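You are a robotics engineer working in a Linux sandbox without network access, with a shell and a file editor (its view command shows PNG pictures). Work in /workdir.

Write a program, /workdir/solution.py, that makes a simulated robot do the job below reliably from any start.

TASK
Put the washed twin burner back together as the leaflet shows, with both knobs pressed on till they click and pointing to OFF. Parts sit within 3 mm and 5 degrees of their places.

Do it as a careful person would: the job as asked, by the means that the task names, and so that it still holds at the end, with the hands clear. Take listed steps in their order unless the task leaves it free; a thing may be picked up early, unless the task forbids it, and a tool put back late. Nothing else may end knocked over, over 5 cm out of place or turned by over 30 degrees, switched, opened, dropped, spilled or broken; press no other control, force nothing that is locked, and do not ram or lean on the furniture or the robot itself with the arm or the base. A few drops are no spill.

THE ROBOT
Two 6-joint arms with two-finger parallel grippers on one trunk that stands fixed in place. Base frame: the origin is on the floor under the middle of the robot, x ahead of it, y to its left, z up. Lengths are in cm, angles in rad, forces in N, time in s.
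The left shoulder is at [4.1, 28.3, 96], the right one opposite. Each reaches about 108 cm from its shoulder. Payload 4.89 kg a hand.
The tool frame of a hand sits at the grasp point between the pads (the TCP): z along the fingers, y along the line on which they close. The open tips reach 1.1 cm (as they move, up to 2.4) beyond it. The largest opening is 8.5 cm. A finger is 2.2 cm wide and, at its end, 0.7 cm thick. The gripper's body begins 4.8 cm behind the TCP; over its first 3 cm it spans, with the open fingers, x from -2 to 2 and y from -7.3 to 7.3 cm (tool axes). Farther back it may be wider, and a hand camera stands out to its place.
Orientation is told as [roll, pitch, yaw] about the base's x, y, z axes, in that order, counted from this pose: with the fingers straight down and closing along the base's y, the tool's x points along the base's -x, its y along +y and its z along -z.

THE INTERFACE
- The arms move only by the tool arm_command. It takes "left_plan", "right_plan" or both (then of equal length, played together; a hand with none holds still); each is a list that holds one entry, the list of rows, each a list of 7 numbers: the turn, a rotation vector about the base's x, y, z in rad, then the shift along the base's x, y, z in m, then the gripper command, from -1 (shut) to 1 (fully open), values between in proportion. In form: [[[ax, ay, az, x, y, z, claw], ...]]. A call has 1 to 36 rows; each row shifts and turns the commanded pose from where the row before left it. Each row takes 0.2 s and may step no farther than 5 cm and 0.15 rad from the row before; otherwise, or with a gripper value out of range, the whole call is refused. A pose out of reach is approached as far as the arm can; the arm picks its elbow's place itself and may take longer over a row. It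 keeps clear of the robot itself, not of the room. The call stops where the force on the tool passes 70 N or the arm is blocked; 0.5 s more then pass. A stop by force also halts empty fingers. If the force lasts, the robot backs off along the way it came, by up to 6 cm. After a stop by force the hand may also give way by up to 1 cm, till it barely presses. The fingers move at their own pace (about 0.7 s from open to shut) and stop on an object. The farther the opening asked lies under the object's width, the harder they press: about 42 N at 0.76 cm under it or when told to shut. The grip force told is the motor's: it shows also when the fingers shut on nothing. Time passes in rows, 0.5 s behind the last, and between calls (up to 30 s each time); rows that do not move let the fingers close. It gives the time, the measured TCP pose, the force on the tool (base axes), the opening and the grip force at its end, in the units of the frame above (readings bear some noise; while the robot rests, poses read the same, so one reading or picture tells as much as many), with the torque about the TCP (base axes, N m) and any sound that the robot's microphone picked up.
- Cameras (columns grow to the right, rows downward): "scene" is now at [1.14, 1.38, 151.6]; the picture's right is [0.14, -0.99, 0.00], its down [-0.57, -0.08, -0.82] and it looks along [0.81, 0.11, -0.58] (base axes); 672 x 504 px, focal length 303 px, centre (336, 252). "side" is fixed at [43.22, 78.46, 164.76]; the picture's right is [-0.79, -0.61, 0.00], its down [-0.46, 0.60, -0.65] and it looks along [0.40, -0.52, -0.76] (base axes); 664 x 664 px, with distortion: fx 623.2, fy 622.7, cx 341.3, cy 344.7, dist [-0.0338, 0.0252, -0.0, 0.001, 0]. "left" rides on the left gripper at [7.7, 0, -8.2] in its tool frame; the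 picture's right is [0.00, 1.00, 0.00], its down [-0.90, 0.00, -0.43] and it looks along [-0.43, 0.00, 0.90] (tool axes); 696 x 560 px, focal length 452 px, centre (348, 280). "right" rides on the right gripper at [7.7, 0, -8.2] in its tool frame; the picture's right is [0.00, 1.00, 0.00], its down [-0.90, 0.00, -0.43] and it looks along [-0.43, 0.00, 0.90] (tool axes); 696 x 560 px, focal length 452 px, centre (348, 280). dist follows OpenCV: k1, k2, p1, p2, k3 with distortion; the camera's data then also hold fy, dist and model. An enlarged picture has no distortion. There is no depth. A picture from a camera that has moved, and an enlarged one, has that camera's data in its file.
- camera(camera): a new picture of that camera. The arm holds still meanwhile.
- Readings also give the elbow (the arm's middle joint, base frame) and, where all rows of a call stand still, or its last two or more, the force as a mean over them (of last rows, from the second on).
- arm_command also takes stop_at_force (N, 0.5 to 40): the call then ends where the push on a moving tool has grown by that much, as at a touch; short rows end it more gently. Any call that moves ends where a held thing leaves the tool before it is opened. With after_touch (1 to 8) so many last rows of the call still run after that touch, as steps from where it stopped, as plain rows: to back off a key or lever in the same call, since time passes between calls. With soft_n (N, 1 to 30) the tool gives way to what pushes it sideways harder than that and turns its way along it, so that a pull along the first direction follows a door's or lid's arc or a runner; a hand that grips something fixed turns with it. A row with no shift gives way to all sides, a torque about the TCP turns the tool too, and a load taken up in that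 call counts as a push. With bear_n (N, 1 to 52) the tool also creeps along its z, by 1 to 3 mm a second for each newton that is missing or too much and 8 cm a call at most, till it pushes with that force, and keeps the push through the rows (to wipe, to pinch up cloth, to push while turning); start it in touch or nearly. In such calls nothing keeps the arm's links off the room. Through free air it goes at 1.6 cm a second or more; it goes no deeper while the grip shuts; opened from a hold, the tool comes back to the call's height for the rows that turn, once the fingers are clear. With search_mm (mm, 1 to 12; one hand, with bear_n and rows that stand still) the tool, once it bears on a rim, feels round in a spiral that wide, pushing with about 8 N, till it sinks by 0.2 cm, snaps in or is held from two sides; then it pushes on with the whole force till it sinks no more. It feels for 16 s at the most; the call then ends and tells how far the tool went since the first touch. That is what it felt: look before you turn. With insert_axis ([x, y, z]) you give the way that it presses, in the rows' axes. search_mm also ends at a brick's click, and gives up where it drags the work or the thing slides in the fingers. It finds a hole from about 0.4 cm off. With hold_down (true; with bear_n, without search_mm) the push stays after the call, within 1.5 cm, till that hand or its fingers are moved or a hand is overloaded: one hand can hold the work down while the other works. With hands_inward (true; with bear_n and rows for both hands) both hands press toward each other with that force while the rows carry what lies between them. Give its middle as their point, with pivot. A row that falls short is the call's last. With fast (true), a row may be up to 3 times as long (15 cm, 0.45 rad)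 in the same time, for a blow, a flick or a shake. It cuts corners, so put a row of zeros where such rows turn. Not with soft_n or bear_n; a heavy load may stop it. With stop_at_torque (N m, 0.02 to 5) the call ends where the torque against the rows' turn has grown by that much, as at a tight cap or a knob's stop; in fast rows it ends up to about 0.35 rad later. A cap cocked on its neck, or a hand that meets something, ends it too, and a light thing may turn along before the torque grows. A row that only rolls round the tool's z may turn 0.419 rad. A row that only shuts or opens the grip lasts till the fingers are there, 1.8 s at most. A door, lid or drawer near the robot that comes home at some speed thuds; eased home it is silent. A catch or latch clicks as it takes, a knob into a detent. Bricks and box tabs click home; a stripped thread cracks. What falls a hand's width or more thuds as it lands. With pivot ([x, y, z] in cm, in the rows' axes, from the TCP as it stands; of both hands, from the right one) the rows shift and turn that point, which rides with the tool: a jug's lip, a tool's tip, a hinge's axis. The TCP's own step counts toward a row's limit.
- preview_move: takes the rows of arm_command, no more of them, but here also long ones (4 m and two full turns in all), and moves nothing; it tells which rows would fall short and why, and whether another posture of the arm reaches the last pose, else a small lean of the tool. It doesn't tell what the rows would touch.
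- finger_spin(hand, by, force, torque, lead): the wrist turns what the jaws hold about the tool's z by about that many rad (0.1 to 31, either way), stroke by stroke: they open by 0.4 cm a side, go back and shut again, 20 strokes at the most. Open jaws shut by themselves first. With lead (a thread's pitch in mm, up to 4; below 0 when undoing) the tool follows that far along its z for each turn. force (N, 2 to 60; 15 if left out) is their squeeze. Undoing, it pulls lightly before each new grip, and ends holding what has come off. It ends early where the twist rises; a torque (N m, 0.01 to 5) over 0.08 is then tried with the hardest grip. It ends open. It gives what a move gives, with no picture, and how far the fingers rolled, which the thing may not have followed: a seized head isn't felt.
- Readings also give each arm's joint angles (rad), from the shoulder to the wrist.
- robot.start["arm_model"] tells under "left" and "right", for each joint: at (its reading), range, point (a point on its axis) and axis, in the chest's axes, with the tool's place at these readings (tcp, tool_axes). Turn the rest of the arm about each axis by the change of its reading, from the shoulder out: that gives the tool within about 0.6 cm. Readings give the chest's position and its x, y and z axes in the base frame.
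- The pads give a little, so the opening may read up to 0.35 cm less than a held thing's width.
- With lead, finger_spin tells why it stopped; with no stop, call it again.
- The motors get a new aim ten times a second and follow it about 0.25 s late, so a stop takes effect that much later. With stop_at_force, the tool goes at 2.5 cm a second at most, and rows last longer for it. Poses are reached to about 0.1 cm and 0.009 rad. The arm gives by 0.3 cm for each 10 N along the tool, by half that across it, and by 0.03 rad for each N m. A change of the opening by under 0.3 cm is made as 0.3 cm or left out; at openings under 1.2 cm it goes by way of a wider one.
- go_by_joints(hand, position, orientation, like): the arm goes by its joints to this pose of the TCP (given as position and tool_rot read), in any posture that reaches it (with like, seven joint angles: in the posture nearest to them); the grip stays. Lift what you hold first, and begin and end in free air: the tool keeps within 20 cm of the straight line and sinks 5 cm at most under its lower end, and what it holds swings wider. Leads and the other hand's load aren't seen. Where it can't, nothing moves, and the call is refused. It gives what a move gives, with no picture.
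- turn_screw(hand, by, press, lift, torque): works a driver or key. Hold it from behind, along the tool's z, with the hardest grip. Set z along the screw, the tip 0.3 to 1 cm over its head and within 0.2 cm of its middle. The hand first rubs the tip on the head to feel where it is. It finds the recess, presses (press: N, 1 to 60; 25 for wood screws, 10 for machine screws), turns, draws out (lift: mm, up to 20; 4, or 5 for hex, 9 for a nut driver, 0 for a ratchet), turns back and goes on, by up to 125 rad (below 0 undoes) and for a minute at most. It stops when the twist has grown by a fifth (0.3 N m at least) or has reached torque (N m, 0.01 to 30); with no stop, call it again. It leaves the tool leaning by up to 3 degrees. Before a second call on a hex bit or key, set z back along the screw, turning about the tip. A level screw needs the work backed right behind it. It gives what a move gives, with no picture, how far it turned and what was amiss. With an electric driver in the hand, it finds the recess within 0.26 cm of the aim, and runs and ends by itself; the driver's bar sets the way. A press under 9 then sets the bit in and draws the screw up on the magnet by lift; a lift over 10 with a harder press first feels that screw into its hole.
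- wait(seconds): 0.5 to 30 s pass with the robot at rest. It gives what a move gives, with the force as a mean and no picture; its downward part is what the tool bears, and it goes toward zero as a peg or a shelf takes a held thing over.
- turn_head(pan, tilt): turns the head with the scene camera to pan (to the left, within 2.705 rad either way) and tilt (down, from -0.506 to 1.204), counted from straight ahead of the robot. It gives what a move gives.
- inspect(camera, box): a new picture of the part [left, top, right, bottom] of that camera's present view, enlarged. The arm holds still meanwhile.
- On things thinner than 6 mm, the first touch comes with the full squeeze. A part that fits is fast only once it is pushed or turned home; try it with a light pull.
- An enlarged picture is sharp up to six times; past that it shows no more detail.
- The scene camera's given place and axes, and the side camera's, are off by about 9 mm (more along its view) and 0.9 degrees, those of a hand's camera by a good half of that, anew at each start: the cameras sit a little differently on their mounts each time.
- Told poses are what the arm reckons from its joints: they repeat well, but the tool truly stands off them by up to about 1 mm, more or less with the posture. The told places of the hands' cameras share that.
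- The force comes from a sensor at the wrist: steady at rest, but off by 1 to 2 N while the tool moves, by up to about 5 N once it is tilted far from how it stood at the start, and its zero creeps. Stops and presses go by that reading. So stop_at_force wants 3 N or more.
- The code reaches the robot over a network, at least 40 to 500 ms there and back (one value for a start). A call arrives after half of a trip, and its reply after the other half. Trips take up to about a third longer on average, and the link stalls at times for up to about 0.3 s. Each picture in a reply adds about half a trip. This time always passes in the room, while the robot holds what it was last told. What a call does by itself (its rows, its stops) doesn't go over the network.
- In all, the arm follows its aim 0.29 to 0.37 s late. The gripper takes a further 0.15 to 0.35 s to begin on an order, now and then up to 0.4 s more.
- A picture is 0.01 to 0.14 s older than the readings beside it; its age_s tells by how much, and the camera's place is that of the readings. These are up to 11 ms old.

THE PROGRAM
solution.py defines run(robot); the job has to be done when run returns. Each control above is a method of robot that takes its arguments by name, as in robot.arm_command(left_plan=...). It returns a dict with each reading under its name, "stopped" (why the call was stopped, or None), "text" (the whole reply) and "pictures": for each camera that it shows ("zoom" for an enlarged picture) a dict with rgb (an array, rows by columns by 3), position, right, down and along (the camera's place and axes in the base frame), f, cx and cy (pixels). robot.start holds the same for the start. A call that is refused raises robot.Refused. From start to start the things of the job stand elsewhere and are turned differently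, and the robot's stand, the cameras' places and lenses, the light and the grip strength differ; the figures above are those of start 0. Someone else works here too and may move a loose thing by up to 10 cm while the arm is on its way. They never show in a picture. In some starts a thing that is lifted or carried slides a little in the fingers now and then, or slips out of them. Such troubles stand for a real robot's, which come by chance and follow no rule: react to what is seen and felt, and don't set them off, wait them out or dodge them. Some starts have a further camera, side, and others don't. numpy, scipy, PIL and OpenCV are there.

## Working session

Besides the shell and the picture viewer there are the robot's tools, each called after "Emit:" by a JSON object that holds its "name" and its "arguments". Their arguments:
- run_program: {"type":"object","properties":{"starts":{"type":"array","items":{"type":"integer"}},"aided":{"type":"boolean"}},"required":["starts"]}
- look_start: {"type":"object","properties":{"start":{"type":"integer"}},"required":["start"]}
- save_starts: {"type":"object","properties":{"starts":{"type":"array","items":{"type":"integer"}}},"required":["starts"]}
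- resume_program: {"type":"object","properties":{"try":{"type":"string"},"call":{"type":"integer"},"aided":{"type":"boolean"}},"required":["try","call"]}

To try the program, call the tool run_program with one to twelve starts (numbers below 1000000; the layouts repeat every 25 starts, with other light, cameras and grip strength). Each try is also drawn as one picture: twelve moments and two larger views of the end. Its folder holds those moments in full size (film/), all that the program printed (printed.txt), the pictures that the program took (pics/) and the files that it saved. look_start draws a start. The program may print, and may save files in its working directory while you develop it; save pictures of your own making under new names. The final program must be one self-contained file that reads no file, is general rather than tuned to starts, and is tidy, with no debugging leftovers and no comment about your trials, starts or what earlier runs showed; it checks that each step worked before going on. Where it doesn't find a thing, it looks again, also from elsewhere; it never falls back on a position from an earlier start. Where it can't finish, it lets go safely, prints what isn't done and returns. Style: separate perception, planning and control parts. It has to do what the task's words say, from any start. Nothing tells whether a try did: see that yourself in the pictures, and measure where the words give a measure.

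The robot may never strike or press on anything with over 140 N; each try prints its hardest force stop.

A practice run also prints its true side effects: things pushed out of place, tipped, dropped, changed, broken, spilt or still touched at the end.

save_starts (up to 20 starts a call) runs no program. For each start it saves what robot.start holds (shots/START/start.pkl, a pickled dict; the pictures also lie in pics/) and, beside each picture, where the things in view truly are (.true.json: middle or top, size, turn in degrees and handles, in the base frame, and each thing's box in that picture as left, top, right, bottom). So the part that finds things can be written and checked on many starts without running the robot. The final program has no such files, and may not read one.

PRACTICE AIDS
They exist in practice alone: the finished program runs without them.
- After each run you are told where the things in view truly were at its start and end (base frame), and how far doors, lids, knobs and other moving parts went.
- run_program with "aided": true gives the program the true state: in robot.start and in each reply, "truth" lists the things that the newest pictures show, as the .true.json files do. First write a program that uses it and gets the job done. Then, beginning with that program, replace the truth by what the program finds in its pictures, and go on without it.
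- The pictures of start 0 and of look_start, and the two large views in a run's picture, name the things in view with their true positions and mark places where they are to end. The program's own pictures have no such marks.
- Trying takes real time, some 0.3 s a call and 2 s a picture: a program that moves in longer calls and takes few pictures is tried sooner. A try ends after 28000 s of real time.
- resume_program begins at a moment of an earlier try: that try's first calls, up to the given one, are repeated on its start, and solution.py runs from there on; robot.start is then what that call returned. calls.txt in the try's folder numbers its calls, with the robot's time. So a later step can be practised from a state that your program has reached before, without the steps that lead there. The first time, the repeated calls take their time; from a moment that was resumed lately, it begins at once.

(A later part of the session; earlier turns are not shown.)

```bash
cd /workdir; cat dev/src/d_planning.py
```

```text
# ======================================================================================================
# Planning: reach, clearance, grasps and routes
# ======================================================================================================

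SIDES = {"left": 1, "right": -1}
MAX_STRETCH = 80.6
MAX_ROLL = 2.99
WRIST_OFFSET, WRIST_LINK, WRIST_TO_TCP = 13.4, 10.0, 24.2
WRIST_HOUSING = np.vstack([circle_points(5.5 * math.sin(angle), -5.5 * math.cos(angle), 8) for angle in (0.3, 0.8, 1.3)])


def arm_base(hand):
    return np.array([6.0, 42.0 * SIDES[hand], 96.0])


def arm_posture(hand, tool):
    """For a tool pose: the stretch from shoulder to wrist, the wrist's roll, the arm's heading and the wrist's link."""
    x, y, z = tool.p - WRIST_TO_TCP * tool.R[:, 2] - arm_base(hand)
    heading = math.atan2(y, x) + SIDES[hand] * math.asin(min(1.0, WRIST_OFFSET / math.hypot(x, y)))
    forward = np.array([math.cos(heading), math.sin(heading), 0.0])
    pitch = math.atan2(tool.R[:, 2] @ forward, -tool.R[2, 2])
    link = math.cos(pitch) * forward + math.sin(pitch) * UP
    stretch = math.hypot(x * forward[0] + y * forward[1] - WRIST_LINK * math.cos(pitch), z - WRIST_LINK * math.sin(pitch))
    return stretch, math.atan2(-link @ tool.R[:, 1], -link @ tool.R[:, 0]), heading, link


def wrist_points(hand, tool):
    """Points on the undersides of the wrist's joints."""
    _, _, heading, link = arm_posture(hand, tool)
    last = tool.p - WRIST_TO_TCP * tool.R[:, 2]
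    middle, outward = last - WRIST_LINK * link, about_z(heading)[:, 1] * SIDES[hand] * WRIST_OFFSET
    return (np.array([last, middle, middle + outward / 2, middle + outward])[:, None] + WRIST_HOUSING).reshape(-1, 3)


def within_reach(hand, tool, slack=0.0):
    """The pose, drawn level toward the shoulder as far as is needed to reach it."""
    for _ in range(5):
        excess = arm_posture(hand, tool)[0] - MAX_STRETCH - slack
        if excess <= 0.01:
            break
        inward = unit((arm_base(hand) - tool.p + WRIST_TO_TCP * tool.R[:, 2]) * (1, 1, 0))
        tool = tool.shifted(1.05 * excess * inward)
    return tool


def strain(hand, tool, slack=0.0):
    """How near a pose is to the arm's limits: small when easy, infinite when out of reach."""
    stretch, roll = arm_posture(hand, tool)[:2]
    if stretch > MAX_STRETCH + slack or abs(roll) > MAX_ROLL:
        return math.inf
    return 0.15 * max(0.0, stretch - 77.0) + 2.5 * max(0.0, abs(roll) - 2.7) + 0.05 * abs(roll)


def ahead(tool):
    """The level direction from the fingers toward the hand's camera."""
    return unit(tool.R[:, 0] * (1, 1, 0))


class Terrain:
    """The height of everything on the table, widened by a tight, a safe and a wide margin; smaller ones if bold.

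    In front of the table's edge there is room below its top.
    """

    def __init__(self, world, *without, bold=False):
        heights = np.maximum(world.heights(*without), (world.table + world.clutter).astype(np.float32))
        reached = np.maximum.accumulate(cv2.dilate(world.tabletop.astype(np.uint8), TABLE_GRID.disc(2.0)), axis=0) > 0
        heights[~reached & reached[-1]] -= 20.0
        self.tight, self.safe, self.wide = (cv2.dilate(heights, TABLE_GRID.disc(margin))
                                            for margin in ((0.2, 0.3, 0.8) if bold else (0.45, 0.8, 1.5)))
        self.headroom = 0.05 if bold else 0.4


class Hand:
    """Points on the gripper at one opening, and on what it holds, in the tool frame."""

    def __init__(self, gap, load=None):
        boxes = [finger_boxes(gap, side) for side in (-1, 1)]
        self.fingers = np.vstack([box_surface(*box, 0.8) for finger in boxes for box in finger[:2]])
        self.body = np.vstack([box_surface(*box, 1.2) for box in boxes[0][2:] + boxes[1][2:] + body_boxes(gap)])
        self.load = load.pose.apply(load.shape.hull) if load else np.zeros((0, 3))

    def everything(self, hand, tool):
        return np.vstack([tool.apply(np.vstack([self.fingers, self.body, self.load])), wrist_points(hand, tool)])

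    def crowding(self, hand, tool, terrain):
        """How near the gripper and the wrist come to their surroundings: infinite where they would touch them."""
        fingers, body = tool.apply(self.fingers), np.vstack([tool.apply(self.body), wrist_points(hand, tool)])
        if clearance(body, terrain.safe) < terrain.headroom or clearance(fingers, terrain.tight) < -0.12:
            return math.inf
        return 0.6 * np.clip(1.5 - clearance(body, terrain.wide), 0, 2.5) + 0.5 * (clearance(fingers, terrain.wide) < -0.12)


@functools.lru_cache(maxsize=None)
def empty_hand(gap):
    return Hand(gap)


@dataclass
class Grasp:
    """The tool's pose in the part's frame, the width between the pads and the opening to come and go with."""
    tool: Pose
    width: float
    opening: float
    cost: float

    def effort(self, hand, tool, terrain, limit=math.inf):
        """The cost of having the hand here in this grasp; infinite if that is not possible or not under the limit."""
        cost = strain(hand, tool) + 6.0 * tool.R[2, 1] ** 2
        if cost < limit:
            cost += strain(hand, tool.raised(LIFT - 1.0), slack=0.4) - strain(hand, tool)
        if cost < limit and abs(tool.R[2, 1]) < 0.5 and tool.R[2, 2] < -0.2:
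            return cost + max(empty_hand(gap).crowding(hand, tool, terrain) for gap in (self.opening, self.width))
        return math.inf


def pinch(spot, azimuth, tilt, width, spare, cost):
    """The grasp whose pads cover the upright line through the spot, their lowest corner at the spot's height."""
    axes = tool_axes(azimuth, tilt)
    low_side = 1 if tilt < 0 else -1
    beyond = max(0.3, FINGER_HALF_WIDTH - 1.4 * abs(tilt), 0.45 * abs(tilt))
    corner = np.array(spot) + low_side * beyond * ahead(Pose(axes))
    tcp = corner - axes @ (low_side * FINGER_HALF_WIDTH, 0.0, tip_depth(width))
    return Grasp(Pose(axes, tcp), width, width + spare, cost)


def grasp_table():
    """The ways to hold each part for seating it. A tilt of 0.45 lets the hand's camera look straight down."""
    tilts = {tilt: abs(tilt - 0.45) + 5.0 * (tilt - 0.45) ** 2 for tilt in (0, 0.15, 0.3, 0.38, 0.45, 0.52, 0.6, 0.68, 0.76)}
    table = {
        PAN: [pinch((0, side * 7.3, 1.45), 0.0, tilt, 0.2, 1.5, 8.0 * tilt) for side in (-1, 1) for tilt in (0, 0.12, 0.24)],
        STAND: [pinch((5.7, 0, 3.2), azimuth, side * tilt, 0.6, 2.0, cost + extra)
                for azimuth, side, extra in ((0.0, 1, 0.0), (math.pi, -1, 1.2)) for tilt, cost in tilts.items()],
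        KNOB: [pinch((0, 0, 0.18), base + offset, tilt, 3.6, 1.6, cost + 0.1 * abs(offset))
               for base in (0.0, math.pi) for offset in np.linspace(-1.0, 1.0, 15) for tilt, cost in tilts.items()],
    }
    for size, radius in RADII.items():
        clear_of_eye = [base + offset for base in (0.0, math.pi) for offset in np.linspace(-0.7, 0.7, 9)]
        for shape, height, azimuths in ((HEADS[size], 0.7, clear_of_eye), (RINGS[size], 0.18, [0]), (CAPS[size], 0.6, [0])):
            table[shape] = [pinch((0, 0, height), azimuth, tilt, 2 * radius, 1.6, cost)
                            for azimuth in azimuths for tilt, cost in tilts.items()]
    return table


GRASPS = grasp_table()
LIFT = 6.0


@dataclass
class Transfer:
    """One pick and place, with the tool's pose at either end. Unless direct, it leaves the part on the table."""
    hand: str
    grasp: Grasp
    pick: Pose
    place: Pose
    cost: float
    direct: bool = False


def cheapest(transfers):
    return min((t for t in transfers if t and t.cost < math.inf), key=lambda t: t.cost, default=None)


def stances(shape, pose, terrain, keys=None):
    """For each hand and grasp that can hold the part at this pose, the easiest tool pose: (cost, tool)."""
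    found = {}
    for hand, i in itertools.product(SIDES, range(len(GRASPS[shape]))) if keys is None else keys:
        least = math.inf
        for angle in shape.turns():
            tool = pose.turned(angle) @ GRASPS[shape][i].tool
            cost = GRASPS[shape][i].effort(hand, tool, terrain, least)
            if cost < least:
                least, found[hand, i] = cost, (cost, tool)
    return found


def link_stances(shape, picks, places):
    return cheapest(Transfer(hand, GRASPS[shape][i], picks[hand, i][1], places[hand, i][1],
                             GRASPS[shape][i].cost + picks[hand, i][0] + places[hand, i][0])
                    for hand, i in picks if (hand, i) in places)


def free_spots(world, part, terrain, count=8, apart=7.0, least_room=0.8):
    """Places on the bare table, near the burner and well apart, with room round them for the part."""
    bare = world.tabletop & (terrain.tight < world.table + 0.2)
    room = cv2.distanceTransform(bare.astype(np.uint8), cv2.DIST_L2, 5) * TABLE_GRID.pitch - part.shape.radius
    handy = world.burner.pose.p[:2] * (0.75, 0.5)
    merit = np.where(room > least_room, np.minimum(room, 4.0) - 0.08 * np.linalg.norm(TABLE_GRID.xy - handy, axis=2), -np.inf)
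    return TABLE_GRID.peaks(merit, count, apart)


def plan_relay(world, part, picks, places, terrain):
    """A transfer to a spot on the table from which a second one leads to the goal."""
    shape, options = part.shape, []
    keys = {key for found in (picks, places)
            for key in sorted(found, key=lambda k: found[k][0] + GRASPS[shape][k[1]].cost)[:40]}
    yaws = np.arange(0, 2 * math.pi / shape.symmetry, math.pi / 6) if shape.keyed else [0.0]
    for (x, y), yaw in itertools.product(free_spots(world, part, terrain), yaws):
        between = stances(shape, Pose.level(x, y, world.table, yaw), terrain, keys)
        first, second = link_stances(shape, picks, between), link_stances(shape, between, places)
        if first and second:
            options.append(dataclasses.replace(first, cost=5.0 + first.cost + second.cost))
    return cheapest(options)


def rough_picks(part, terrain):
    """Ways to take a small part across its level diameter, whichever way up it lies: the easiest at each slant."""
    hull, axis, width = part.pose.apply(part.shape.hull), part.pose.R[:, 2], 2 * part.shape.waist.outer
    deepest, found = min(0.8, part.middle[2] - hull[:, 2].min() - 0.18), {}
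    for azimuth in math.atan2(axis[1], axis[0]) + np.arange(36) * math.pi / 18:
        across = about_z(azimuth)[:, 1]
        if abs(across @ axis) > 0.2 or np.ptp(hull @ across) > width + 0.15 + 2.0 * abs(across @ axis):
            continue
        for hand, tilt, depth in itertools.product(SIDES, np.arange(-0.75, 1.1, 0.15), {deepest, min(deepest, 0.25)}):
            grasp = pinch(part.middle - depth * UP, azimuth, tilt, width, 1.6, deepest - depth + 2.0 * abs(across @ axis))
            cost = grasp.cost + grasp.effort(hand, grasp.tool, terrain)
            key = hand, round(math.atan2(axis @ grasp.tool.R[:, 0], axis @ grasp.tool.R[:, 2]) / 0.15)
            held = dataclasses.replace(grasp, tool=part.pose.inverse() @ grasp.tool)
            found[key] = cheapest([found.get(key), Transfer(hand, held, grasp.tool, grasp.tool, cost)])
    return [transfer for transfer in found.values() if transfer]


def releases(part, grasp):
    """The best ways to let go of a roughly held part: (cost, the tool's tilt, its height over the table).

    Best is a lean from which the part drops upright. Failing that, it is set down the way it lay.
    """
    shape, load, righting, keeping = part.shape, Thing(part.shape, grasp.tool.inverse()), [], []
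    gripper = Hand(grasp.width, load)
    tipping = math.atan2(shape.waist.outer, shape.skin[:, 2].mean() - shape.waist.bottom)
    for tilt in np.arange(-1.15, 1.36, 0.1):
        tool = Pose(tool_axes(0.0, tilt))
        height = max(-tool.apply(gripper.load)[:, 2].min(), 0.1 - tool.apply(gripper.fingers)[:, 2].min())
        lean = (tool @ load.pose).lean
        if lean < tipping - 0.12:
            risk = 2.0 * lean + 12.0 * max(0.0, lean - tipping + 0.4) + 0.5 * tilt ** 2
            righting += [(risk + 1.2 * fall, tilt, height + fall) for fall in (0.0, 0.7, 1.4, 2.1)]
        keeping.append((16.0 + 5.0 * abs(lean - part.pose.lean) + abs(tilt - 0.45), tilt, height))
    return sorted(righting)[:14] + [min(keeping)]


def plan_righting(world, part, terrain):
    """A transfer that leaves an overturned or badly placed small part upright on the table."""
    options = [(pick.cost + cost, pick, tilt, height)
               for pick in rough_picks(part, terrain) for cost, tilt, height in releases(part, pick.grasp)]
    spots, best = free_spots(world, part, terrain, count=14, apart=10.0, least_room=2.0), None
    for (cost, pick, tilt, height), (rank, spot) in itertools.product(sorted(options, key=lambda o: o[0]), enumerate(spots)):
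        cost += 20.0 + 0.1 * rank
        for azimuth in np.arange(24) * math.pi / 12 if best is None or cost + 0.3 < best.cost else []:
            axes = tool_axes(azimuth, tilt)
            tool = Pose(axes, np.append(spot - (axes @ pick.grasp.tool.local(part.shape.middle))[:2], world.table + height))
            effort = pick.grasp.effort(pick.hand, tool, terrain)
            best = cheapest([best, dataclasses.replace(pick, place=tool, cost=cost + effort)])
    return best


def plan_transfer(world, part, goal):
    """The transfer that takes the part to the goal, or else the first of several; None if there is no way."""
    shape = part.shape
    for bold in (False, True):
        terrain = Terrain(world, part, bold=bold)
        picks = stances(shape, part.pose, terrain) if part.pose.lean < (0.45 if shape.small else 1.0) else {}
        places = stances(shape, goal, terrain) if picks else {}
        transfer = link_stances(shape, picks, places)
        if transfer:
            return dataclasses.replace(transfer, direct=True)
        transfer = plan_relay(world, part, picks, places, terrain) if places else None
        transfer = transfer or (plan_righting(world, part, terrain) if shape.small else None)
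        if transfer:
            return transfer
    return None


def plan_early_move(world, steps):
    """A part that the steps before its own would put out of reach, and a transfer to open table; else None."""
    later = copy.copy(world)
    for step in steps:
        seated = [Thing(seat.shape, world.burner.pose @ seat.place) for seat in step]
        for part, goal in itertools.product(world.parts, seated):
            if part.shape is goal.shape and not stances(part.shape, part.pose, Terrain(later, part)):
                terrain, bold = Terrain(world, part), Terrain(world, part, bold=True)
                picks = stances(part.shape, part.pose, terrain) or stances(part.shape, part.pose, bold)
                transfer = plan_relay(world, part, picks, stances(part.shape, goal.pose, terrain), terrain)
                if transfer:
                    return part, transfer
        later.parts = [part for part in later.parts if all(part.shape is not seat.shape for seat in step)] + seated
    return None


def interpolate(hand, start, end, step=2.5, turn=0.13):
    """Poses from start (left out) to end, turning the way that keeps the wrist in its range."""
    ends = []
    for tool in (start, end):
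        twist, swing = twist_and_swing(tool.R @ FINGERS_DOWN)
        _, roll, heading, _ = arm_posture(hand, tool)
        ends.append(np.array([*tool.p, heading + roll + wrap(twist - heading - roll), *swing]))
    change = ends[1] - ends[0]
    count = max(1, math.ceil(max(np.linalg.norm(change[:3]) / step, np.linalg.norm(change[3:]) / turn)))
    samples = [ends[0] + change * (i + 1) / count for i in range(count)]
    return [Pose(about_z(s[3]) @ rotation(s[4:]) @ FINGERS_DOWN, s[:3]) for s in samples]


def terraced(heights):
    """The heights, raised to a few levels that climb to the highest one and come down from it."""
    levels = np.minimum(np.maximum.accumulate(heights), np.maximum.accumulate(heights[::-1])[::-1])
    for level in sorted(set(levels), reverse=True):
        if level in levels:
            levels[(levels < level) & (levels > level - 2.0)] = level
    return levels


def plan_route(hand, start, end, gripper, terrain, floor, margin):
    """Poses that lead to the end, above the floor only where something has to be cleared; None if there is no way."""
    def at(tool, height):
        return within_reach(hand, tool.raised(height - tool.p[2]), slack=0.4)

    inward, best = np.array([min(start.p[0], end.p[0]), 0.0, 0.0]), (math.inf, None, None)
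    for detour in [[]] + [[Pose(tool.R, tool.p * (0, 1, 1) + inward - (back, 0, 0))] for tool in (start, end) for back in (0, 10)]:
        corners = [start] + detour + [end]
        way = [start] + [tool for a, b in zip(corners, corners[1:]) for tool in interpolate(hand, a, b)]
        levels = np.full(len(way), floor)
        for _ in range(4):
            lack = np.array([margin - clearance(gripper.everything(hand, at(*entry)), terrain.wide) for entry in zip(way, levels)])
            if lack.max() < 0.05:
                best = min(best, (levels.max() + 4.0 * len(detour), way, levels), key=lambda option: option[0])
                break
            levels = terraced(levels + np.maximum(lack, 0.0))
        if best[0] < max(start.p[2], end.p[2]) + 5.0:
            break
    _, way, levels = best
    if way is None:
        return None
    poses = [start]
    for here, onward, level in zip(way, way[1:], np.maximum(levels[:-1], levels[1:])):
        if abs(poses[-1].p[2] - level) > 0.05:
            poses += poses[-1:] + interpolate(hand, poses[-1], at(here, level)) + [at(here, level)]
        poses.append(at(onward, level))
    return poses[1:] + poses[-1:] + interpolate(hand, poses[-1], end)


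def seated_tool(goal, load, planned):
    """The tool pose, as near the planned one as the part's symmetry allows, that puts the held part at the goal."""
    turn = (goal.inverse() @ planned @ load.pose).yaw
    if load.shape.keyed:
        turn -= wrap(turn, 2 * math.pi / load.shape.symmetry)
    return goal.turned(turn) @ load.pose.inverse()


def viewpoint(hand, target, distance, roll, tilt):
    """A tool pose from which the hand's camera sees the target, with about this roll of the wrist."""
    offset = target - arm_base(hand)
    azimuth = math.atan2(offset[1], offset[0]) + 0.17 * SIDES[hand] + roll
    for _ in range(3):
        axes = tool_axes(azimuth, tilt)
        tool = within_reach(hand, Pose(axes, target - axes @ (CAMERA_PLACE + distance * CAMERA_AXIS)))
        azimuth += wrap(roll - arm_posture(hand, tool)[1])
    return tool
```

```bash
cd /workdir; cat dev/src/e_control.py
```

```text
# ======================================================================================================
# Control
# ======================================================================================================


class Mishap(Exception):
    """A step did not go as planned; the scene has to be looked at again."""


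class GivingUp(Exception):
    """The job cannot be finished."""


class Arm:
    """Motion, grip and camera of one arm."""

    def __init__(self, robot, hand):
        self.robot, self.hand, self.reading = robot, hand, robot.start
        self.claw, self.load, self.least_gap, self.parked, self.sounds = 1.0, None, 0.0, False, []
        self.camera = Camera(robot.start["pictures"][hand], self.tool)
        self.aim = self.tool

    @property
    def tool(self):
        axes = Rotation.from_euler("xyz", self.reading[f"{self.hand}_tool_rot"]).as_matrix() @ FINGERS_DOWN
        return Pose(axes, self.reading[f"{self.hand}_position"])

    @property
    def gap(self):
        return self.reading[f"{self.hand}_finger_gap"]

    def follow(self, poses, **guard):
        """Goes through the poses, one a row. Returns why the arm stopped early, or None."""
        self.parked = False
        for first in range(0, len(poses), 36):
            chunk = poses[first:first + 36]
            steps = [b.step_from(a) for a, b in zip([self.aim] + chunk, chunk)]
            rows = [[*map(float, step[3:]), *map(float, step[:3] / 100), self.claw] for step in steps]
            try:
                self.reading = self.robot.arm_command(**{f"{self.hand}_plan": [rows]}, **guard)
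            except self.robot.Refused as refusal:
                raise Mishap(f"the {self.hand} arm refused a move ({refusal})") from refusal
            stopped = self.reading["stopped"]
            self.aim = self.tool if stopped or "bear_n" in guard else chunk[-1]
            self.sounds += [line for line in self.reading["text"].splitlines() if "heard" in line]
            if self.load and (self.gap < self.least_gap or "left the tool" in (stopped or "")):
                name, self.load = self.load.shape.name, None
                raise Mishap(f"the {name} slipped out of the fingers")
            if stopped:
                return stopped
        return None

    def fly(self, poses):
        """Goes through the poses in free air."""
        stopped = self.follow(poses + poses[-1:])
        if stopped or np.linalg.norm(self.tool.p - poses[-1].p) > 0.7:
            self.aim = self.tool
            raise Mishap(f"the {self.hand} arm did not get through ({stopped})")
        if len(poses) > 6:
            self.aim = self.aim.nudged(0.3 * self.tool.step_from(self.aim))

    def go(self, *corners):
        """Goes straight from corner to corner, pausing at each."""
        poses = [self.aim]
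        for corner in corners:
            leg = interpolate(self.hand, poses[-1], corner, 2.5 if self.load else 4.0)
            poses += [within_reach(self.hand, tool, slack=0.6) for tool in leg[:-1]] + [corner, corner]
        self.fly(poses[1:-1])

    def settle(self, tool):
        """Goes to the pose and takes out the error that the arm leaves at the middle of its load."""
        self.go(tool)
        for _ in range(4):
            error = (tool.apply(self.load.middle) - self.tool.apply(self.load.middle)) * (1, 1, 0)
            if np.linalg.norm(error) < 0.03:
                break
            self.go(self.aim.shifted(0.8 * error))

    def feel_down(self, height, force=5.0):
        """Sinks to this height, slowly at the end, unless it meets something. Returns what is left of the way."""
        depth = max(0.05, self.tool.p[2] - height)
        brisk = max(0.0, depth - 2.6)
        depths = list(np.linspace(0, brisk, int(math.ceil(brisk / 0.5)) + 1)[1:])
        depths += list(np.linspace(brisk, depth, int(math.ceil((depth - brisk) / 0.2)) + 1)[1:])
        self.follow([self.aim.raised(-d) for d in depths], stop_at_force=force)
        return self.tool.p[2] - height

    def feel_round(self):
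        """Bearing on a rim, feels round in a spiral until the load sinks in."""
        self.follow([self.aim] * 4, bear_n=8.0, search_mm=4.0, insert_axis=[0.0, 0.0, -1.0])

    def set_gap(self, gap):
        self.claw = float(np.clip(2 * gap / FULL_GAP - 1, -1.0, 1.0))
        self.follow([self.aim] * 4)

    def let_go(self, opening):
        self.load = None
        self.set_gap(opening)
        self.go(self.tool.raised(1.5), within_reach(self.hand, self.tool.raised(LIFT)))

    def look(self):
        return View(self.robot.camera(camera=self.hand)["pictures"][self.hand], self.camera, self.gap)

    def park(self):
        if not self.parked:
            rest = Pose(FINGERS_DOWN, (52.0, 50.0 * SIDES[self.hand], 110.0))
            self.go(within_reach(self.hand, self.tool.raised(max(0.0, 103.0 - self.tool.p[2]))), rest)
            self.parked = True


class Assembly:
    """The job: survey the table, then bring the parts to their seats in the leaflet's order."""
    ATTEMPTS = 9

    def __init__(self, robot):
        self.arms = {hand: Arm(robot, hand) for hand in SIDES}
        self.world = World()
        self.steps = leaflet_steps()
        self.seats = [seat for step in self.steps for seat in step]
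        self.burner_seen_by = {}

    # ---- moving about

    def use(self, hand):
        """The arm, with the other one out of its way."""
        for other in self.arms.values():
            if other.hand != hand:
                other.park()
        return self.arms[hand]

    def travel(self, arm, end):
        """Goes to the pose, or as low over it as is safe. A load is carried low, so that it cannot fall far."""
        terrain, margin = Terrain(self.world), 1.0 if arm.load else 2.0
        gripper = Hand(arm.gap if arm.load else FULL_GAP * (arm.claw + 1) / 2, arm.load)
        for _ in range(2):
            end = within_reach(arm.hand, end, slack=0.4)
            end = end.raised(max(0.0, 0.8 - clearance(gripper.everything(arm.hand, end), terrain.safe)))
        floor = (min if arm.load else max)(arm.aim.p[2], end.p[2])
        route = plan_route(arm.hand, arm.aim, end, gripper, terrain, floor, margin)
        if route is None:
            raise Mishap("there is no clear way")
        arm.fly(route)

    # ---- looking

    def look_from(self, arm, target, distance, roll, tilt):
        tool = viewpoint(arm.hand, np.array(target, float), distance, roll, tilt)
        arm.claw = 1.0
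        if self.world.tabletop.any():
            self.travel(arm, tool)
        else:
            arm.go(tool)
        return arm.look()

    def look_round(self, arm, target, distance):
        """Views of a place from three sides."""
        side = math.copysign(1.0, arm_posture(arm.hand, arm.tool)[1])
        return [self.look_from(arm, target, distance, side * roll, tilt) for roll, tilt in ((2.7, 0.7), (2.3, 0.2), (0.7, 0.25))]

    def look_everywhere(self):
        views = []
        for hand, side in SIDES.items():
            for x, y, roll, tilt in ((-20, 10, 0.5, 0.35), (-15, 45, 2.0, 0.4), (15, 48, 2.6, 0.6), (20, 22, 2.6, 0.45),
                                     (18, 5, 1.0, 0.55), (-2, 28, 1.0, 0.3)):
                target = self.world.burner.pose.p + (x, side * y, -BURNER_HEIGHT)
                views.append(self.look_from(self.use(hand), target, 42.0, side * roll, tilt))
        return views

    def survey(self):
        """Finds the burner, calibrates both cameras on it, and finds the parts and what else is on the table."""
        world, views = self.world, []
        for hand, side in SIDES.items():
            arm = self.use(hand)
            own = [self.look_from(arm, (85.0, 8.0 + 8.0 * side, world.table), 50.0, 0.0, 0.1)]
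            if world.burner is None:
                world.burner = Thing(BURNER, find_burner(own, world.table).pose)
                world.table = world.burner.pose.p[2] - BURNER_HEIGHT
            centre = world.burner.pose.p
            for shift, distance, roll, tilt in (((-8, 4, 0), 36, -1.4, 0.3), ((0, 0, 0), 38, -2.7, 0.5), ((-3, 8, 0), 21, -2.5, 0.6),
                                                ((-8, 4, 0), 30, 1.2, 0.2), ((2, 8, 0), 32, 2.7, 0.45)):
                own.append(self.look_from(arm, centre + np.multiply(shift, (1, side, 1)), distance, roll * side, tilt))
            world.burner.pose = self.burner_seen_by[hand] = calibrate(arm.camera, own, world.burner.pose).pose
            world.table = np.mean([pose.p[2] for pose in self.burner_seen_by.values()]) - BURNER_HEIGHT
            learn_colours(arm.camera, own, world)
            for shift, distance, roll, tilt in (((8, 42, -7), 44, 2.6, 0.45), ((-18, 40, -7), 42, 0.0, 0.4)):
                own.append(self.look_from(arm, centre + np.multiply(shift, (1, side, 1)), distance, roll * side, tilt))
            views += own
        self.find_parts(views)
        if len(world.parts) < len(self.seats):
            self.find_parts(views + self.look_everywhere())

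    def find_parts(self, views):
        world = self.world
        world.parts = []
        map_table(world, views)
        for seat in self.seats:
            found = Search(seat.shape, views, world).run(world.tabletop & (world.heights() < world.table + 3.0), leaning=False)
            if found.support > Search.CONVINCING:
                world.parts.append(Thing(seat.shape, found.pose))
        map_table(world, views)

    def seek(self, arm, shape, near):
        """Looks for a part whose place is not known: round the last known one first, then everywhere."""
        world, views = self.world, []

        def search_round(place, distance):
            place = np.append(place[:2], world.heights()[TABLE_GRID.cells(place)] + 1.0)
            views.extend(self.look_round(arm, place, distance))
            return Search(shape, views, world).run(np.linalg.norm(TABLE_GRID.xy - place[:2], axis=2) < 0.5 * distance, [place])

        found = search_round(near, 30.0)
        if found.support < Search.PLAUSIBLE:
            views += self.look_everywhere()
            found = Search(shape, views, world).run(world.tabletop)
        if found.support < Search.CONVINCING + 0.15 and found.seen:
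            arm = self.use("left" if found.pose.p[1] > 0 else "right")
            found = search_round(found.pose.p, 21.0)
        if found.support < Search.PLAUSIBLE:
            raise GivingUp(f"the {shape.name} cannot be found")
        part = Thing(shape, found.pose)
        world.parts.append(part)
        for seat in self.open_seats():
            if seat.holds(part, world.burner.pose):
                seat.part = part

    def height_bias(self, hand):
        """How much higher this arm takes things to be than the two arms do on average."""
        return self.burner_seen_by[hand].p[2] - BURNER_HEIGHT - self.world.table

    def check_load(self, arm, view):
        found = measure_load(arm.load, view)
        if found.support < 0.3:
            raise Mishap(f"the {arm.load.shape.name} is not in the hand as it should be")
        arm.load.pose = found.pose

    def sight_seat(self, arm, seat, view):
        """Where the seat is, measured in the same picture as the held part."""
        held, bias = Thing(seat.shape, view.tool @ arm.load.pose), self.height_bias(arm.hand)
        guide = seat.guide.part if seat.guide else self.world.burner
        guess = guide.pose.raised(bias) if seat.guide else self.burner_seen_by[arm.hand]
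        found = fit(guide.shape, guess, [view], leeway((0.3, 0.3, 0.03), (0.001, 0.001, 0.1 if seat.guide else 0.002)),
                    self.world.things(guide) + [held])
        if found.support < 0.3:
            raise Mishap(f"the {guide.shape.name} is not where it was")
        if not seat.guide:
            return found.pose @ seat.place
        goal = self.burner_seen_by[arm.hand] @ seat.place
        return goal.shifted((found.pose.p - goal.p) * (1, 1, 0))

    # ---- handling parts

    def pick(self, arm, part, transfer):
        shape, grasp, others = part.shape, transfer.grasp, self.world.things(part)
        arm.claw = 2 * grasp.opening / FULL_GAP - 1
        self.travel(arm, transfer.pick.raised(LIFT))
        above = locate(shape, part.pose.raised(self.height_bias(arm.hand)), [arm.look()], 1.5, others)
        if above.support < 0.4:
            raise Mishap(f"the {shape.name} is not where it was")
        turn = wrap(above.pose.yaw - part.pose.yaw) if shape.keyed and part.pose.lean < 0.45 else 0.0
        tool = Pose(about_z(turn), above.pose.apply(shape.middle)) @ transfer.pick.shifted(-part.middle)
        arm.go(within_reach(arm.hand, tool.raised(arm.tool.p[2] - tool.p[2] - 0.3), slack=0.6), tool.raised(LIFT - 1.0))
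        if arm.feel_down(tool.p[2]) > 0.3:
            raise Mishap(f"the fingers met something over the {shape.name}")
        close = locate(shape, above.pose, [arm.look()], 0.6, others)
        if close.support < 0.25 or np.linalg.norm(close.pose.p - above.pose.p) > 0.45:
            raise Mishap(f"the {shape.name} has moved")
        arm.set_gap(0.0)
        if arm.gap < 0.1 or abs(arm.gap - grasp.width) > 0.45:
            raise Mishap(f"the {shape.name} is not between the fingers")
        arm.load, arm.least_gap = Thing(shape, arm.tool.inverse() @ close.pose), max(0.1, arm.gap - 0.8)
        self.world.parts.remove(part)

    def set_down(self, arm, tool, opening):
        self.travel(arm, tool)
        arm.feel_down(tool.p[2] + self.height_bias(arm.hand) - 0.1)
        arm.let_go(opening)

    def insert(self, arm, tool):
        """Lowers the held part into its seat, where the tool is to end at this pose."""
        held = (tool @ arm.load.pose).apply(arm.load.shape.hull)
        arm.settle(tool.raised(0.3 - clearance(held, Terrain(self.world).tight)))
        left = arm.feel_down(tool.p[2])
        if arm.load.shape is KNOB and left < 1.15:
            arm.sounds.clear()
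            arm.feel_down(tool.p[2] - 1.4, force=32.0)
            if not any("snap" in sound or "click" in sound for sound in arm.sounds):
                raise Mishap("the knob did not click")
            arm.go(arm.aim.raised(tool.p[2] - arm.aim.p[2]))
        elif left > 0.3:
            arm.feel_round()
            if arm.tool.p[2] - tool.p[2] > 0.3:
                raise Mishap(f"the {arm.load.shape.name} does not go down")
            arm.settle(tool.raised(0.15))
            arm.feel_down(tool.p[2])

    def put_in_seat(self, arm, transfer, seat):
        shape, bias = seat.shape, self.height_bias(arm.hand)
        stand_off = min(7.0, 2 * shape.waist.outer) * ahead(transfer.place)
        self.travel(arm, transfer.place.raised(2.4).shifted(-stand_off))
        view = arm.look()
        self.check_load(arm, view)
        goal = self.sight_seat(arm, seat, view)
        self.travel(arm, seated_tool(goal, arm.load, transfer.place))
        self.check_load(arm, arm.look())
        self.insert(arm, seated_tool(goal, arm.load, transfer.place))
        released = arm.tool @ arm.load.pose
        arm.let_go(transfer.grasp.opening)
        found = fit(shape, Pose.level(*released.p[:2], goal.p[2], released.yaw), [arm.look()],
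                    leeway((0.5, 0.5, 0.2), (0.04, 0.04, 0.1)), self.world.things())
        if found.support < 0.4 or not seat.holds(Thing(shape, found.pose), goal @ seat.place.inverse()):
            raise Mishap(f"the {shape.name} does not sit right")
        seat.part = Thing(shape, Pose.level(*found.pose.p[:2], goal.p[2] - bias, found.pose.yaw))
        self.world.parts.append(seat.part)

    def carry_out(self, part, transfer, seat=None):
        """One transfer. Unless it ends with the part in its seat, the part is looked for afresh."""
        arm = self.use(transfer.hand)
        try:
            self.pick(arm, part, transfer)
            if transfer.direct:
                return self.put_in_seat(arm, transfer, seat)
            self.set_down(arm, transfer.place, transfer.grasp.opening)
        except Mishap as mishap:
            print(f"Looking again: {mishap}.")
            self.clear_hand(arm, transfer)
        near = (arm.tool @ transfer.grasp.tool.inverse()).p
        if part in self.world.parts:
            self.world.parts.remove(part)
        return self.seek(arm, part.shape, near)

    def clear_hand(self, arm, transfer):
        """Puts back what the hand still holds, and draws the open fingers out."""
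        if arm.load:
            with contextlib.suppress(Mishap):
                return self.set_down(arm, transfer.pick, transfer.grasp.opening)
        return arm.let_go(transfer.grasp.opening)

    # ---- the order of work

    def open_seats(self):
        """The empty seats of the first step that is not done."""
        return next(filter(None, ([seat for seat in step if not seat.part] for step in self.steps)), [])

    def choose(self, seats):
        """The part, its transfer and its seat to begin with, from the easiest pairing of parts and seats."""
        loose = [part for part in self.world.parts if all(seat.part is not part for seat in self.seats)]
        if seats[0].shape is not seats[-1].shape:
            seats = seats[:1]
        options = []
        for parts in itertools.permutations([part for part in loose if part.shape is seats[0].shape], len(seats)):
            goals = [self.world.burner.pose @ seat.place for seat in seats]
            plans = [plan_transfer(self.world, part, goal) for part, goal in zip(parts, goals)]
            effort = sum((plan.cost if plan else 100.0) + 0.03 * np.linalg.norm(part.pose.p - goal.p)
                         for part, plan, goal in zip(parts, plans, goals))
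            options += [(effort, -part.pose.p[2], part, plan, seat) for part, plan, seat in zip(parts, plans, seats) if plan]
        if not options:
            raise GivingUp(f"there is no {seats[0].shape.name} that the hands can take")
        return min(options, key=lambda option: option[:2])[2:]

    def run(self):
        self.survey()
        for _ in range(3):
            early = plan_early_move(self.world, self.steps)
            if not early:
                break
            self.carry_out(*early)
        while self.open_seats():
            part, transfer, seat = self.choose(self.open_seats())
            seat.attempts += 1
            if seat.attempts > self.ATTEMPTS:
                raise GivingUp(f"the {seat.shape.name} does not get into its place")
            self.carry_out(part, transfer, seat)


def run(robot):
    job = Assembly(robot)
    try:
        job.run()
        print("The burner is assembled.")
    except (GivingUp, Mishap) as reason:
        print(f"Stopped: {reason}. Not in place: {', '.join(seat.shape.name for seat in job.seats if not seat.part)}.")
    for arm in job.arms.values():
        with contextlib.suppress(Mishap):
            arm.park()
```

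```bash
cd /workdir; cat dev/harness.py dev/rec.py dev/t8.py dev/build.py; cat dev/truthlib.py; ls dev runs
```

```text
# ---- development harness
import pickle, time, traceback, sys, os
LOG=[]
def log(*a):
    s=' '.join(str(np.round(x,3)) if isinstance(x,(float,np.ndarray,np.floating)) else str(x) for x in a); LOG.append(s)
class Recorder:
    def __init__(s,robot):
        s._r=robot; s.start=robot.start; s.Refused=robot.Refused; s.calls=[]; s.last=robot.start; s.truth={}; s.note(robot.start)
    def note(s,rep):
        s.seen=rep.get('truth',getattr(s,'seen',None))
        for t in rep.get('truth') or []: s.truth[(t['name'],tuple(t['centre']))]=t
    def __getattr__(s,name):
        def call(**kw):
            rep=getattr(s._r,name)(**kw); s.note(rep)
            r=dict(rep); r['pictures']={k:{a:b for a,b in p.items() if a!='rgb'} for k,p in rep.get('pictures',{}).items()}
            s.calls.append((name,kw,r))
            if 'left_position' in rep: s.last=rep
            snd=[l for l in rep.get('text','').split('\n') if 'heard' in l.lower()]
            if name=='arm_command' and ((rep['stopped'] and 'stop_at_force' not in kw) or snd): log(f'   #{len(s.calls)}',str(rep['stopped'])[:150],snd)
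            return rep
        return call
REC=None
def near_truth(shape,p):
    c=[t for t in map(truth_thing,REC.seen or []) if t and t.shape is shape]
    return min(c,key=lambda t:np.linalg.norm(t.pose.p-p),default=None)
def vs_truth(shape,pose):
    t=near_truth(shape,pose.p)
    if t is None: return ''
    return f"err {np.round(pose.p-t.pose.p,2)}"+(f" yaw {math.degrees(wrap(pose.yaw-t.pose.yaw,2*math.pi/shape.symmetry)):.1f}" if shape.keyed else '')+f" tilt {t.tilt}"
def wrap_fn(name,after):
    g=globals(); f=g[name]
    def w(*a,**k):
        r=f(*a,**k); after(r,*a,**k); return r
    g[name]=w
def wrap_m(cls,name,before=None,after=None):
    f=getattr(cls,name)
    def w(*a,**k):
        c=before(*a,**k) if before else None
        r=f(*a,**k)
        if after: after(r,c,*a,**k)
        return r
    setattr(cls,name,w)
N=lambda:f'#{len(REC.calls)}'
wrap_fn('calibrate',lambda r,cam,*a:log(N(),'calib',cam.correction.step_from(Pose()),'sup',round(r.support,2),vs_truth(BURNER,r.pose)))
wrap_fn('find_burner',lambda r,*a:log(N(),'burner',r and (r.pose.p.round(1),round(r.pose.yaw,3),round(r.support,2))))
wrap_fn('locate',lambda r,s,g,*a,**k:log('  ',N(),'locate',s.name,'d',r.pose.p-g.p,'sup',round(r.support,2),r.seen,vs_truth(s,r.pose)))
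wrap_fn('measure_load',lambda r,l,v:log('  ',N(),'load d',r.pose.step_from(l.pose),'sup',round(r.support,2),r.seen,'gap',v.gap,vs_truth(l.shape,v.tool@r.pose)))
def raw_truth(shape): return [(t['centre'],t['yaw'],t['tilt']) for t in REC.seen or [] if truth_shape(t['name']) is shape]
wrap_m(Assembly,'carry_out',before=lambda s,part,tr,seat=None:log(N(),'PICK',part.shape.name,tr.hand,'tilt',round(math.asin(tr.pick.R[2,0]),2),round(math.asin(tr.place.R[2,0]),2),'D,q',np.round(arm_posture(tr.hand,tr.pick)[:2],2),np.round(arm_posture(tr.hand,tr.place)[:2],2),'cost',round(tr.cost,1),'' if tr.direct else 'RELAY','at',part.pose.p.round(1)))
wrap_m(Assembly,'sight_seat',after=lambda r,c,s,arm,seat,v:log('  ',N(),'seat d',r.p-(s.burner_seen_by[arm.hand]@seat.place).p))
wrap_m(Search,'run',before=lambda *a,**k:time.process_time(),after=lambda r,c,s,*a,**k:log('  ',N(),'search',s.shape.name,'merit',round(r.support,2),r.seen,'mid',r.pose.apply(s.shape.middle).round(2),'lean',round(math.degrees(r.pose.lean)),'cpu',round(time.process_time()-c),raw_truth(s.shape) if k.get('leaning',True) else ''))
wrap_m(Arm,'settle',before=lambda *a:len(REC.calls),after=lambda r,c,s,tool:log('  ',N(),'settle n',len(REC.calls)-c,'err',(s.tool.apply(s.load.middle)-tool.apply(s.load.middle)),'rot',s.tool.step_from(tool)[3:]))
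wrap_m(Arm,'feel_down',after=lambda r,c,s,h,**k:log('  ',N(),'down left',round(r,2),'F',s.reading[s.hand+'_force'],(s.reading['stopped'] or '')[:20],s.sounds[-1:] if k else ''))
wrap_m(Arm,'feel_round',before=lambda s:s.tool.p,after=lambda r,c,s:log('  ',N(),'ROUND',s.tool.p-c,[l for l in s.reading['text'].splitlines() if ':' not in l[:22] or 'stop' in l][:3]))
def _holds(r,c,s,part,b):
    o=(b@s.place).inverse()@part.pose
    if part.shape is s.shape and np.linalg.norm(o.p)<2: log('  ',N(),'holds',r,o.p,'lean',round(math.degrees(o.lean),1),'yaw',round(math.degrees(wrap(o.yaw,2*math.pi/s.shape.symmetry)),1) if s.shape.keyed else '',vs_truth(part.shape,part.pose))
wrap_m(Seat,'holds',after=_holds)
def print(*a):
    log(N(),'SAY',*a,'| tcp',*[REC.last.get(h+'_position') for h in SIDES])
_run=run
def run(robot):
    global REC
    REC=Recorder(robot); t0=time.time()
    try: _run(REC)
    except Exception: log(traceback.format_exc()[-900:])
    finally:
        st=dict(robot.start); st['pictures']={k:{a:b for a,b in p.items() if a!='rgb'} for k,p in st['pictures'].items()}
        pickle.dump((st,REC.calls),open('rec.pkl','wb'))
        log('calls',len(REC.calls),'real',round(time.time()-t0),'cpu',round(time.process_time()))
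        open('log.txt','w').write('\n'.join(LOG)+'\n'); sys.stdout.write('\n'.join([l[:110] for l in LOG if 'SAY' in l][-4:]+LOG[-2:-1]*('Traceback' in LOG[-2])+LOG[-1:])[-900:])
import sys,pickle,glob,json,cv2,numpy as np
sys.path.insert(0,'/workdir/dev')
from sol import *
exec(open('/workdir/dev/truthlib.py').read())
class Run:
    def __init__(s,d):
        s.d=d=d if d.startswith('/') else '/workdir/runs/'+d
        s.start,s.calls=pickle.load(open(d+'/rec.pkl','rb'))
        files=[f for f in sorted(glob.glob(d+'/pics/*.png'),key=lambda f:int(f.split('/')[-1].split('_')[0])) if not f.split('/')[-1].startswith('000_')]
        s.file={}; k=0; s.gap={}; g={'left':8.5,'right':8.5}
        for i,(n,kw,r) in enumerate(s.calls,1):
            for h in g: g[h]=r.get(h+'_finger_gap',g[h])
            for c in r['pictures']:
                s.file[i]=files[k]; k+=1; s.gap[i]=g.get(c); assert c in s.file[i],(i,c,s.file[i])
        s.cams={}
        for h in g:
            tool=Pose(Rotation.from_euler('xyz',s.start[h+'_tool_rot']).as_matrix()@FINGERS_DOWN,s.start[h+'_position'])
            s.cams[h]=Camera(s.start['pictures'][h],tool)
        import re
        try:
            for h,l in zip(SIDES,[l for l in open(d+'/log.txt') if ' calib ' in l]):
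                s.cams[h].correction=Pose().nudged(np.array(re.search(r'calib \[(.*?)\]',l).group(1).split(),float))
        except FileNotFoundError: pass
    def pic(s,i):
        c,p=list(s.calls[i-1][2]['pictures'].items())[0]; p=dict(p); p['rgb']=cv2.imread(s.file[i])[:,:,::-1].copy(); return c,p
    def view(s,i):
        c,p=s.pic(i); v=View(p,s.cams[c],s.gap[i]); v.hand=c; v.i=i; v.rgb=p['rgb']; return v
    def truth(s,i): return [t for t in map(truth_thing,s.calls[i-1][2].get('truth') or []) if t]
def draw(v,things,hiders=(),scale=1,gamma=0.7,mask=False):
    im=(255*(v.rgb[:,:,::-1]/255.)**gamma).astype(np.uint8)
    if mask: im[~v.free]=im[~v.free]*0.6+(0,0,60)
    im=cv2.resize(im,None,fx=scale,fy=scale,interpolation=cv2.INTER_CUBIC)
    for t in things:
        for u in v.outline(t.shape,t.pose,[h for h in hiders if h is not t])[1]:
            cv2.circle(im,tuple(np.round(((u+.5)*scale-.5)*16).astype(int)),12,(0,0,255),-1,cv2.LINE_AA,4)
    return im
from mont import mont
from rec import *
import time
np.set_printoptions(precision=2,suppress=True,linewidth=160)
def world_of(r):
    idx=sorted(r.file)[:16]; V=[r.view(i) for i in idx]
    w=World(); T={}
    for i in idx:
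        for t in r.truth(i): T[(t.shape.name,tuple(t.pose.p.round(1)))]=t
    T=list(T.values()); b=[t for t in T if t.shape is BURNER][0]
    w.burner=Thing(BURNER,fit(BURNER,b.pose,V[:6],upright(3.0)).pose); w.table=w.burner.pose.p[2]-7
    for k in (0,8): learn_colours(V[k].camera,V[k:k+6],w)
    return w,V,T
if __name__=='__main__':
  for name in sys.argv[1:]:
    r=Run(name); w,V,T=world_of(r); t0=time.time()
    map_table(w,V); print('map',time.time()-t0)
    for seats in leaflet_steps():
        for seat in seats:
            t0=time.time(); f=Search(seat.shape,V,w).run(w.tabletop&(w.heights()<w.table+3),any_attitude=False)
            t=min([t for t in T if t.shape is seat.shape],key=lambda t:np.linalg.norm(t.pose.p-f.pose.p))
            print('%-18s'%seat.shape.name,'%.2f'%f.support,f.seen,f.pose.p-t.pose.p,'lean %.1f'%math.degrees(f.pose.lean),'yaw %.1f'%math.degrees(wrap(f.pose.yaw-t.pose.yaw,2*math.pi/seat.shape.symmetry)) if seat.shape.keyed else '','t %.1f'%(time.time()-t0))
            w.parts.append(Thing(seat.shape,f.pose))
    map_table(w,V)
    h=np.maximum(w.heights()-w.table,w.clutter); im=cv2.applyColorMap(np.clip(h*20,0,255).astype(np.uint8),cv2.COLORMAP_JET); im[~w.tabletop]//=3
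    pal=np.array([(80,160,80),(0,0,0),(160,160,160),(255,0,0),(0,200,255)],np.uint8)
    cv2.imwrite('/workdir/view/m.png',np.vstack([np.hstack([im[::-1,::-1],np.zeros((420,652,3),np.uint8)]),np.hstack([pal[V[2].colours],pal[V[14].colours]])]))
import glob,sys
src=''.join(open(f).read() for f in sorted(glob.glob('/workdir/dev/src/*.py')))
open('/workdir/dev/sol.py','w').write(src.rstrip()+'\n')
if len(sys.argv)>1:
    extra='' if sys.argv[1]=='final' else ''.join('\n\n'+open('/workdir/dev/'+n+'.py').read() for n in sys.argv[1:])
    open('/workdir/solution.py','w').write(src.rstrip()+'\n'+extra)
def truth_shape(name):
    size=name.split()[0]
    if 'twin' in name: return BURNER
    if 'drip' in name: return PAN
    if 'stand' in name: return STAND
    if 'knob' in name: return KNOB
    if 'head' in name: return HEADS[size]
    if 'ring' in name: return RINGS[size]
    if 'cap' in name: return CAPS[size]
def truth_thing(t):
    s=truth_shape(t['name'])
    if s is None: return None
    x,y,_=t['centre']; z=t['foot_top_z'][0]; yaw=math.radians(t['yaw'])
    if s is BURNER: z+=7
    elif s is STAND: yaw+=math.pi/4
    elif s is KNOB: yaw+=math.pi/2
    elif s in HEADS.values():
        yaw+=math.pi/2; k=0.8 if s is HEADS['large'] else 1.15
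        x-=k*math.cos(yaw); y-=k*math.sin(yaw)
    th=Thing(s,Pose.level(x,y,z,yaw)); th.tilt=t.get('tilt',0); return th
dev:
aid.py
build.py
exp_slip.py
geo.py
harness.py
lib0.py
mont.py
par0.pkl
plan_dbg.py
plan_test.py
rec.py
sol.py
src
src_v1
t1.py
t2.py
t3.py
t4.py
t5.py
t6.py
t7.py
t8.py
t9.py
truthlib.py

runs:
003_start0
004_start0
005_start0
006_start0
007_start0
008_start0
008_start1
008_start2
008_start3
009_start10
009_start11
009_start12
009_start13
009_start28
009_start3
009_start4
009_start5
009_start6
009_start7
009_start8
009_start9
010_start18
010_start20
010_start3
010_start5
010_start8
010_start9
```

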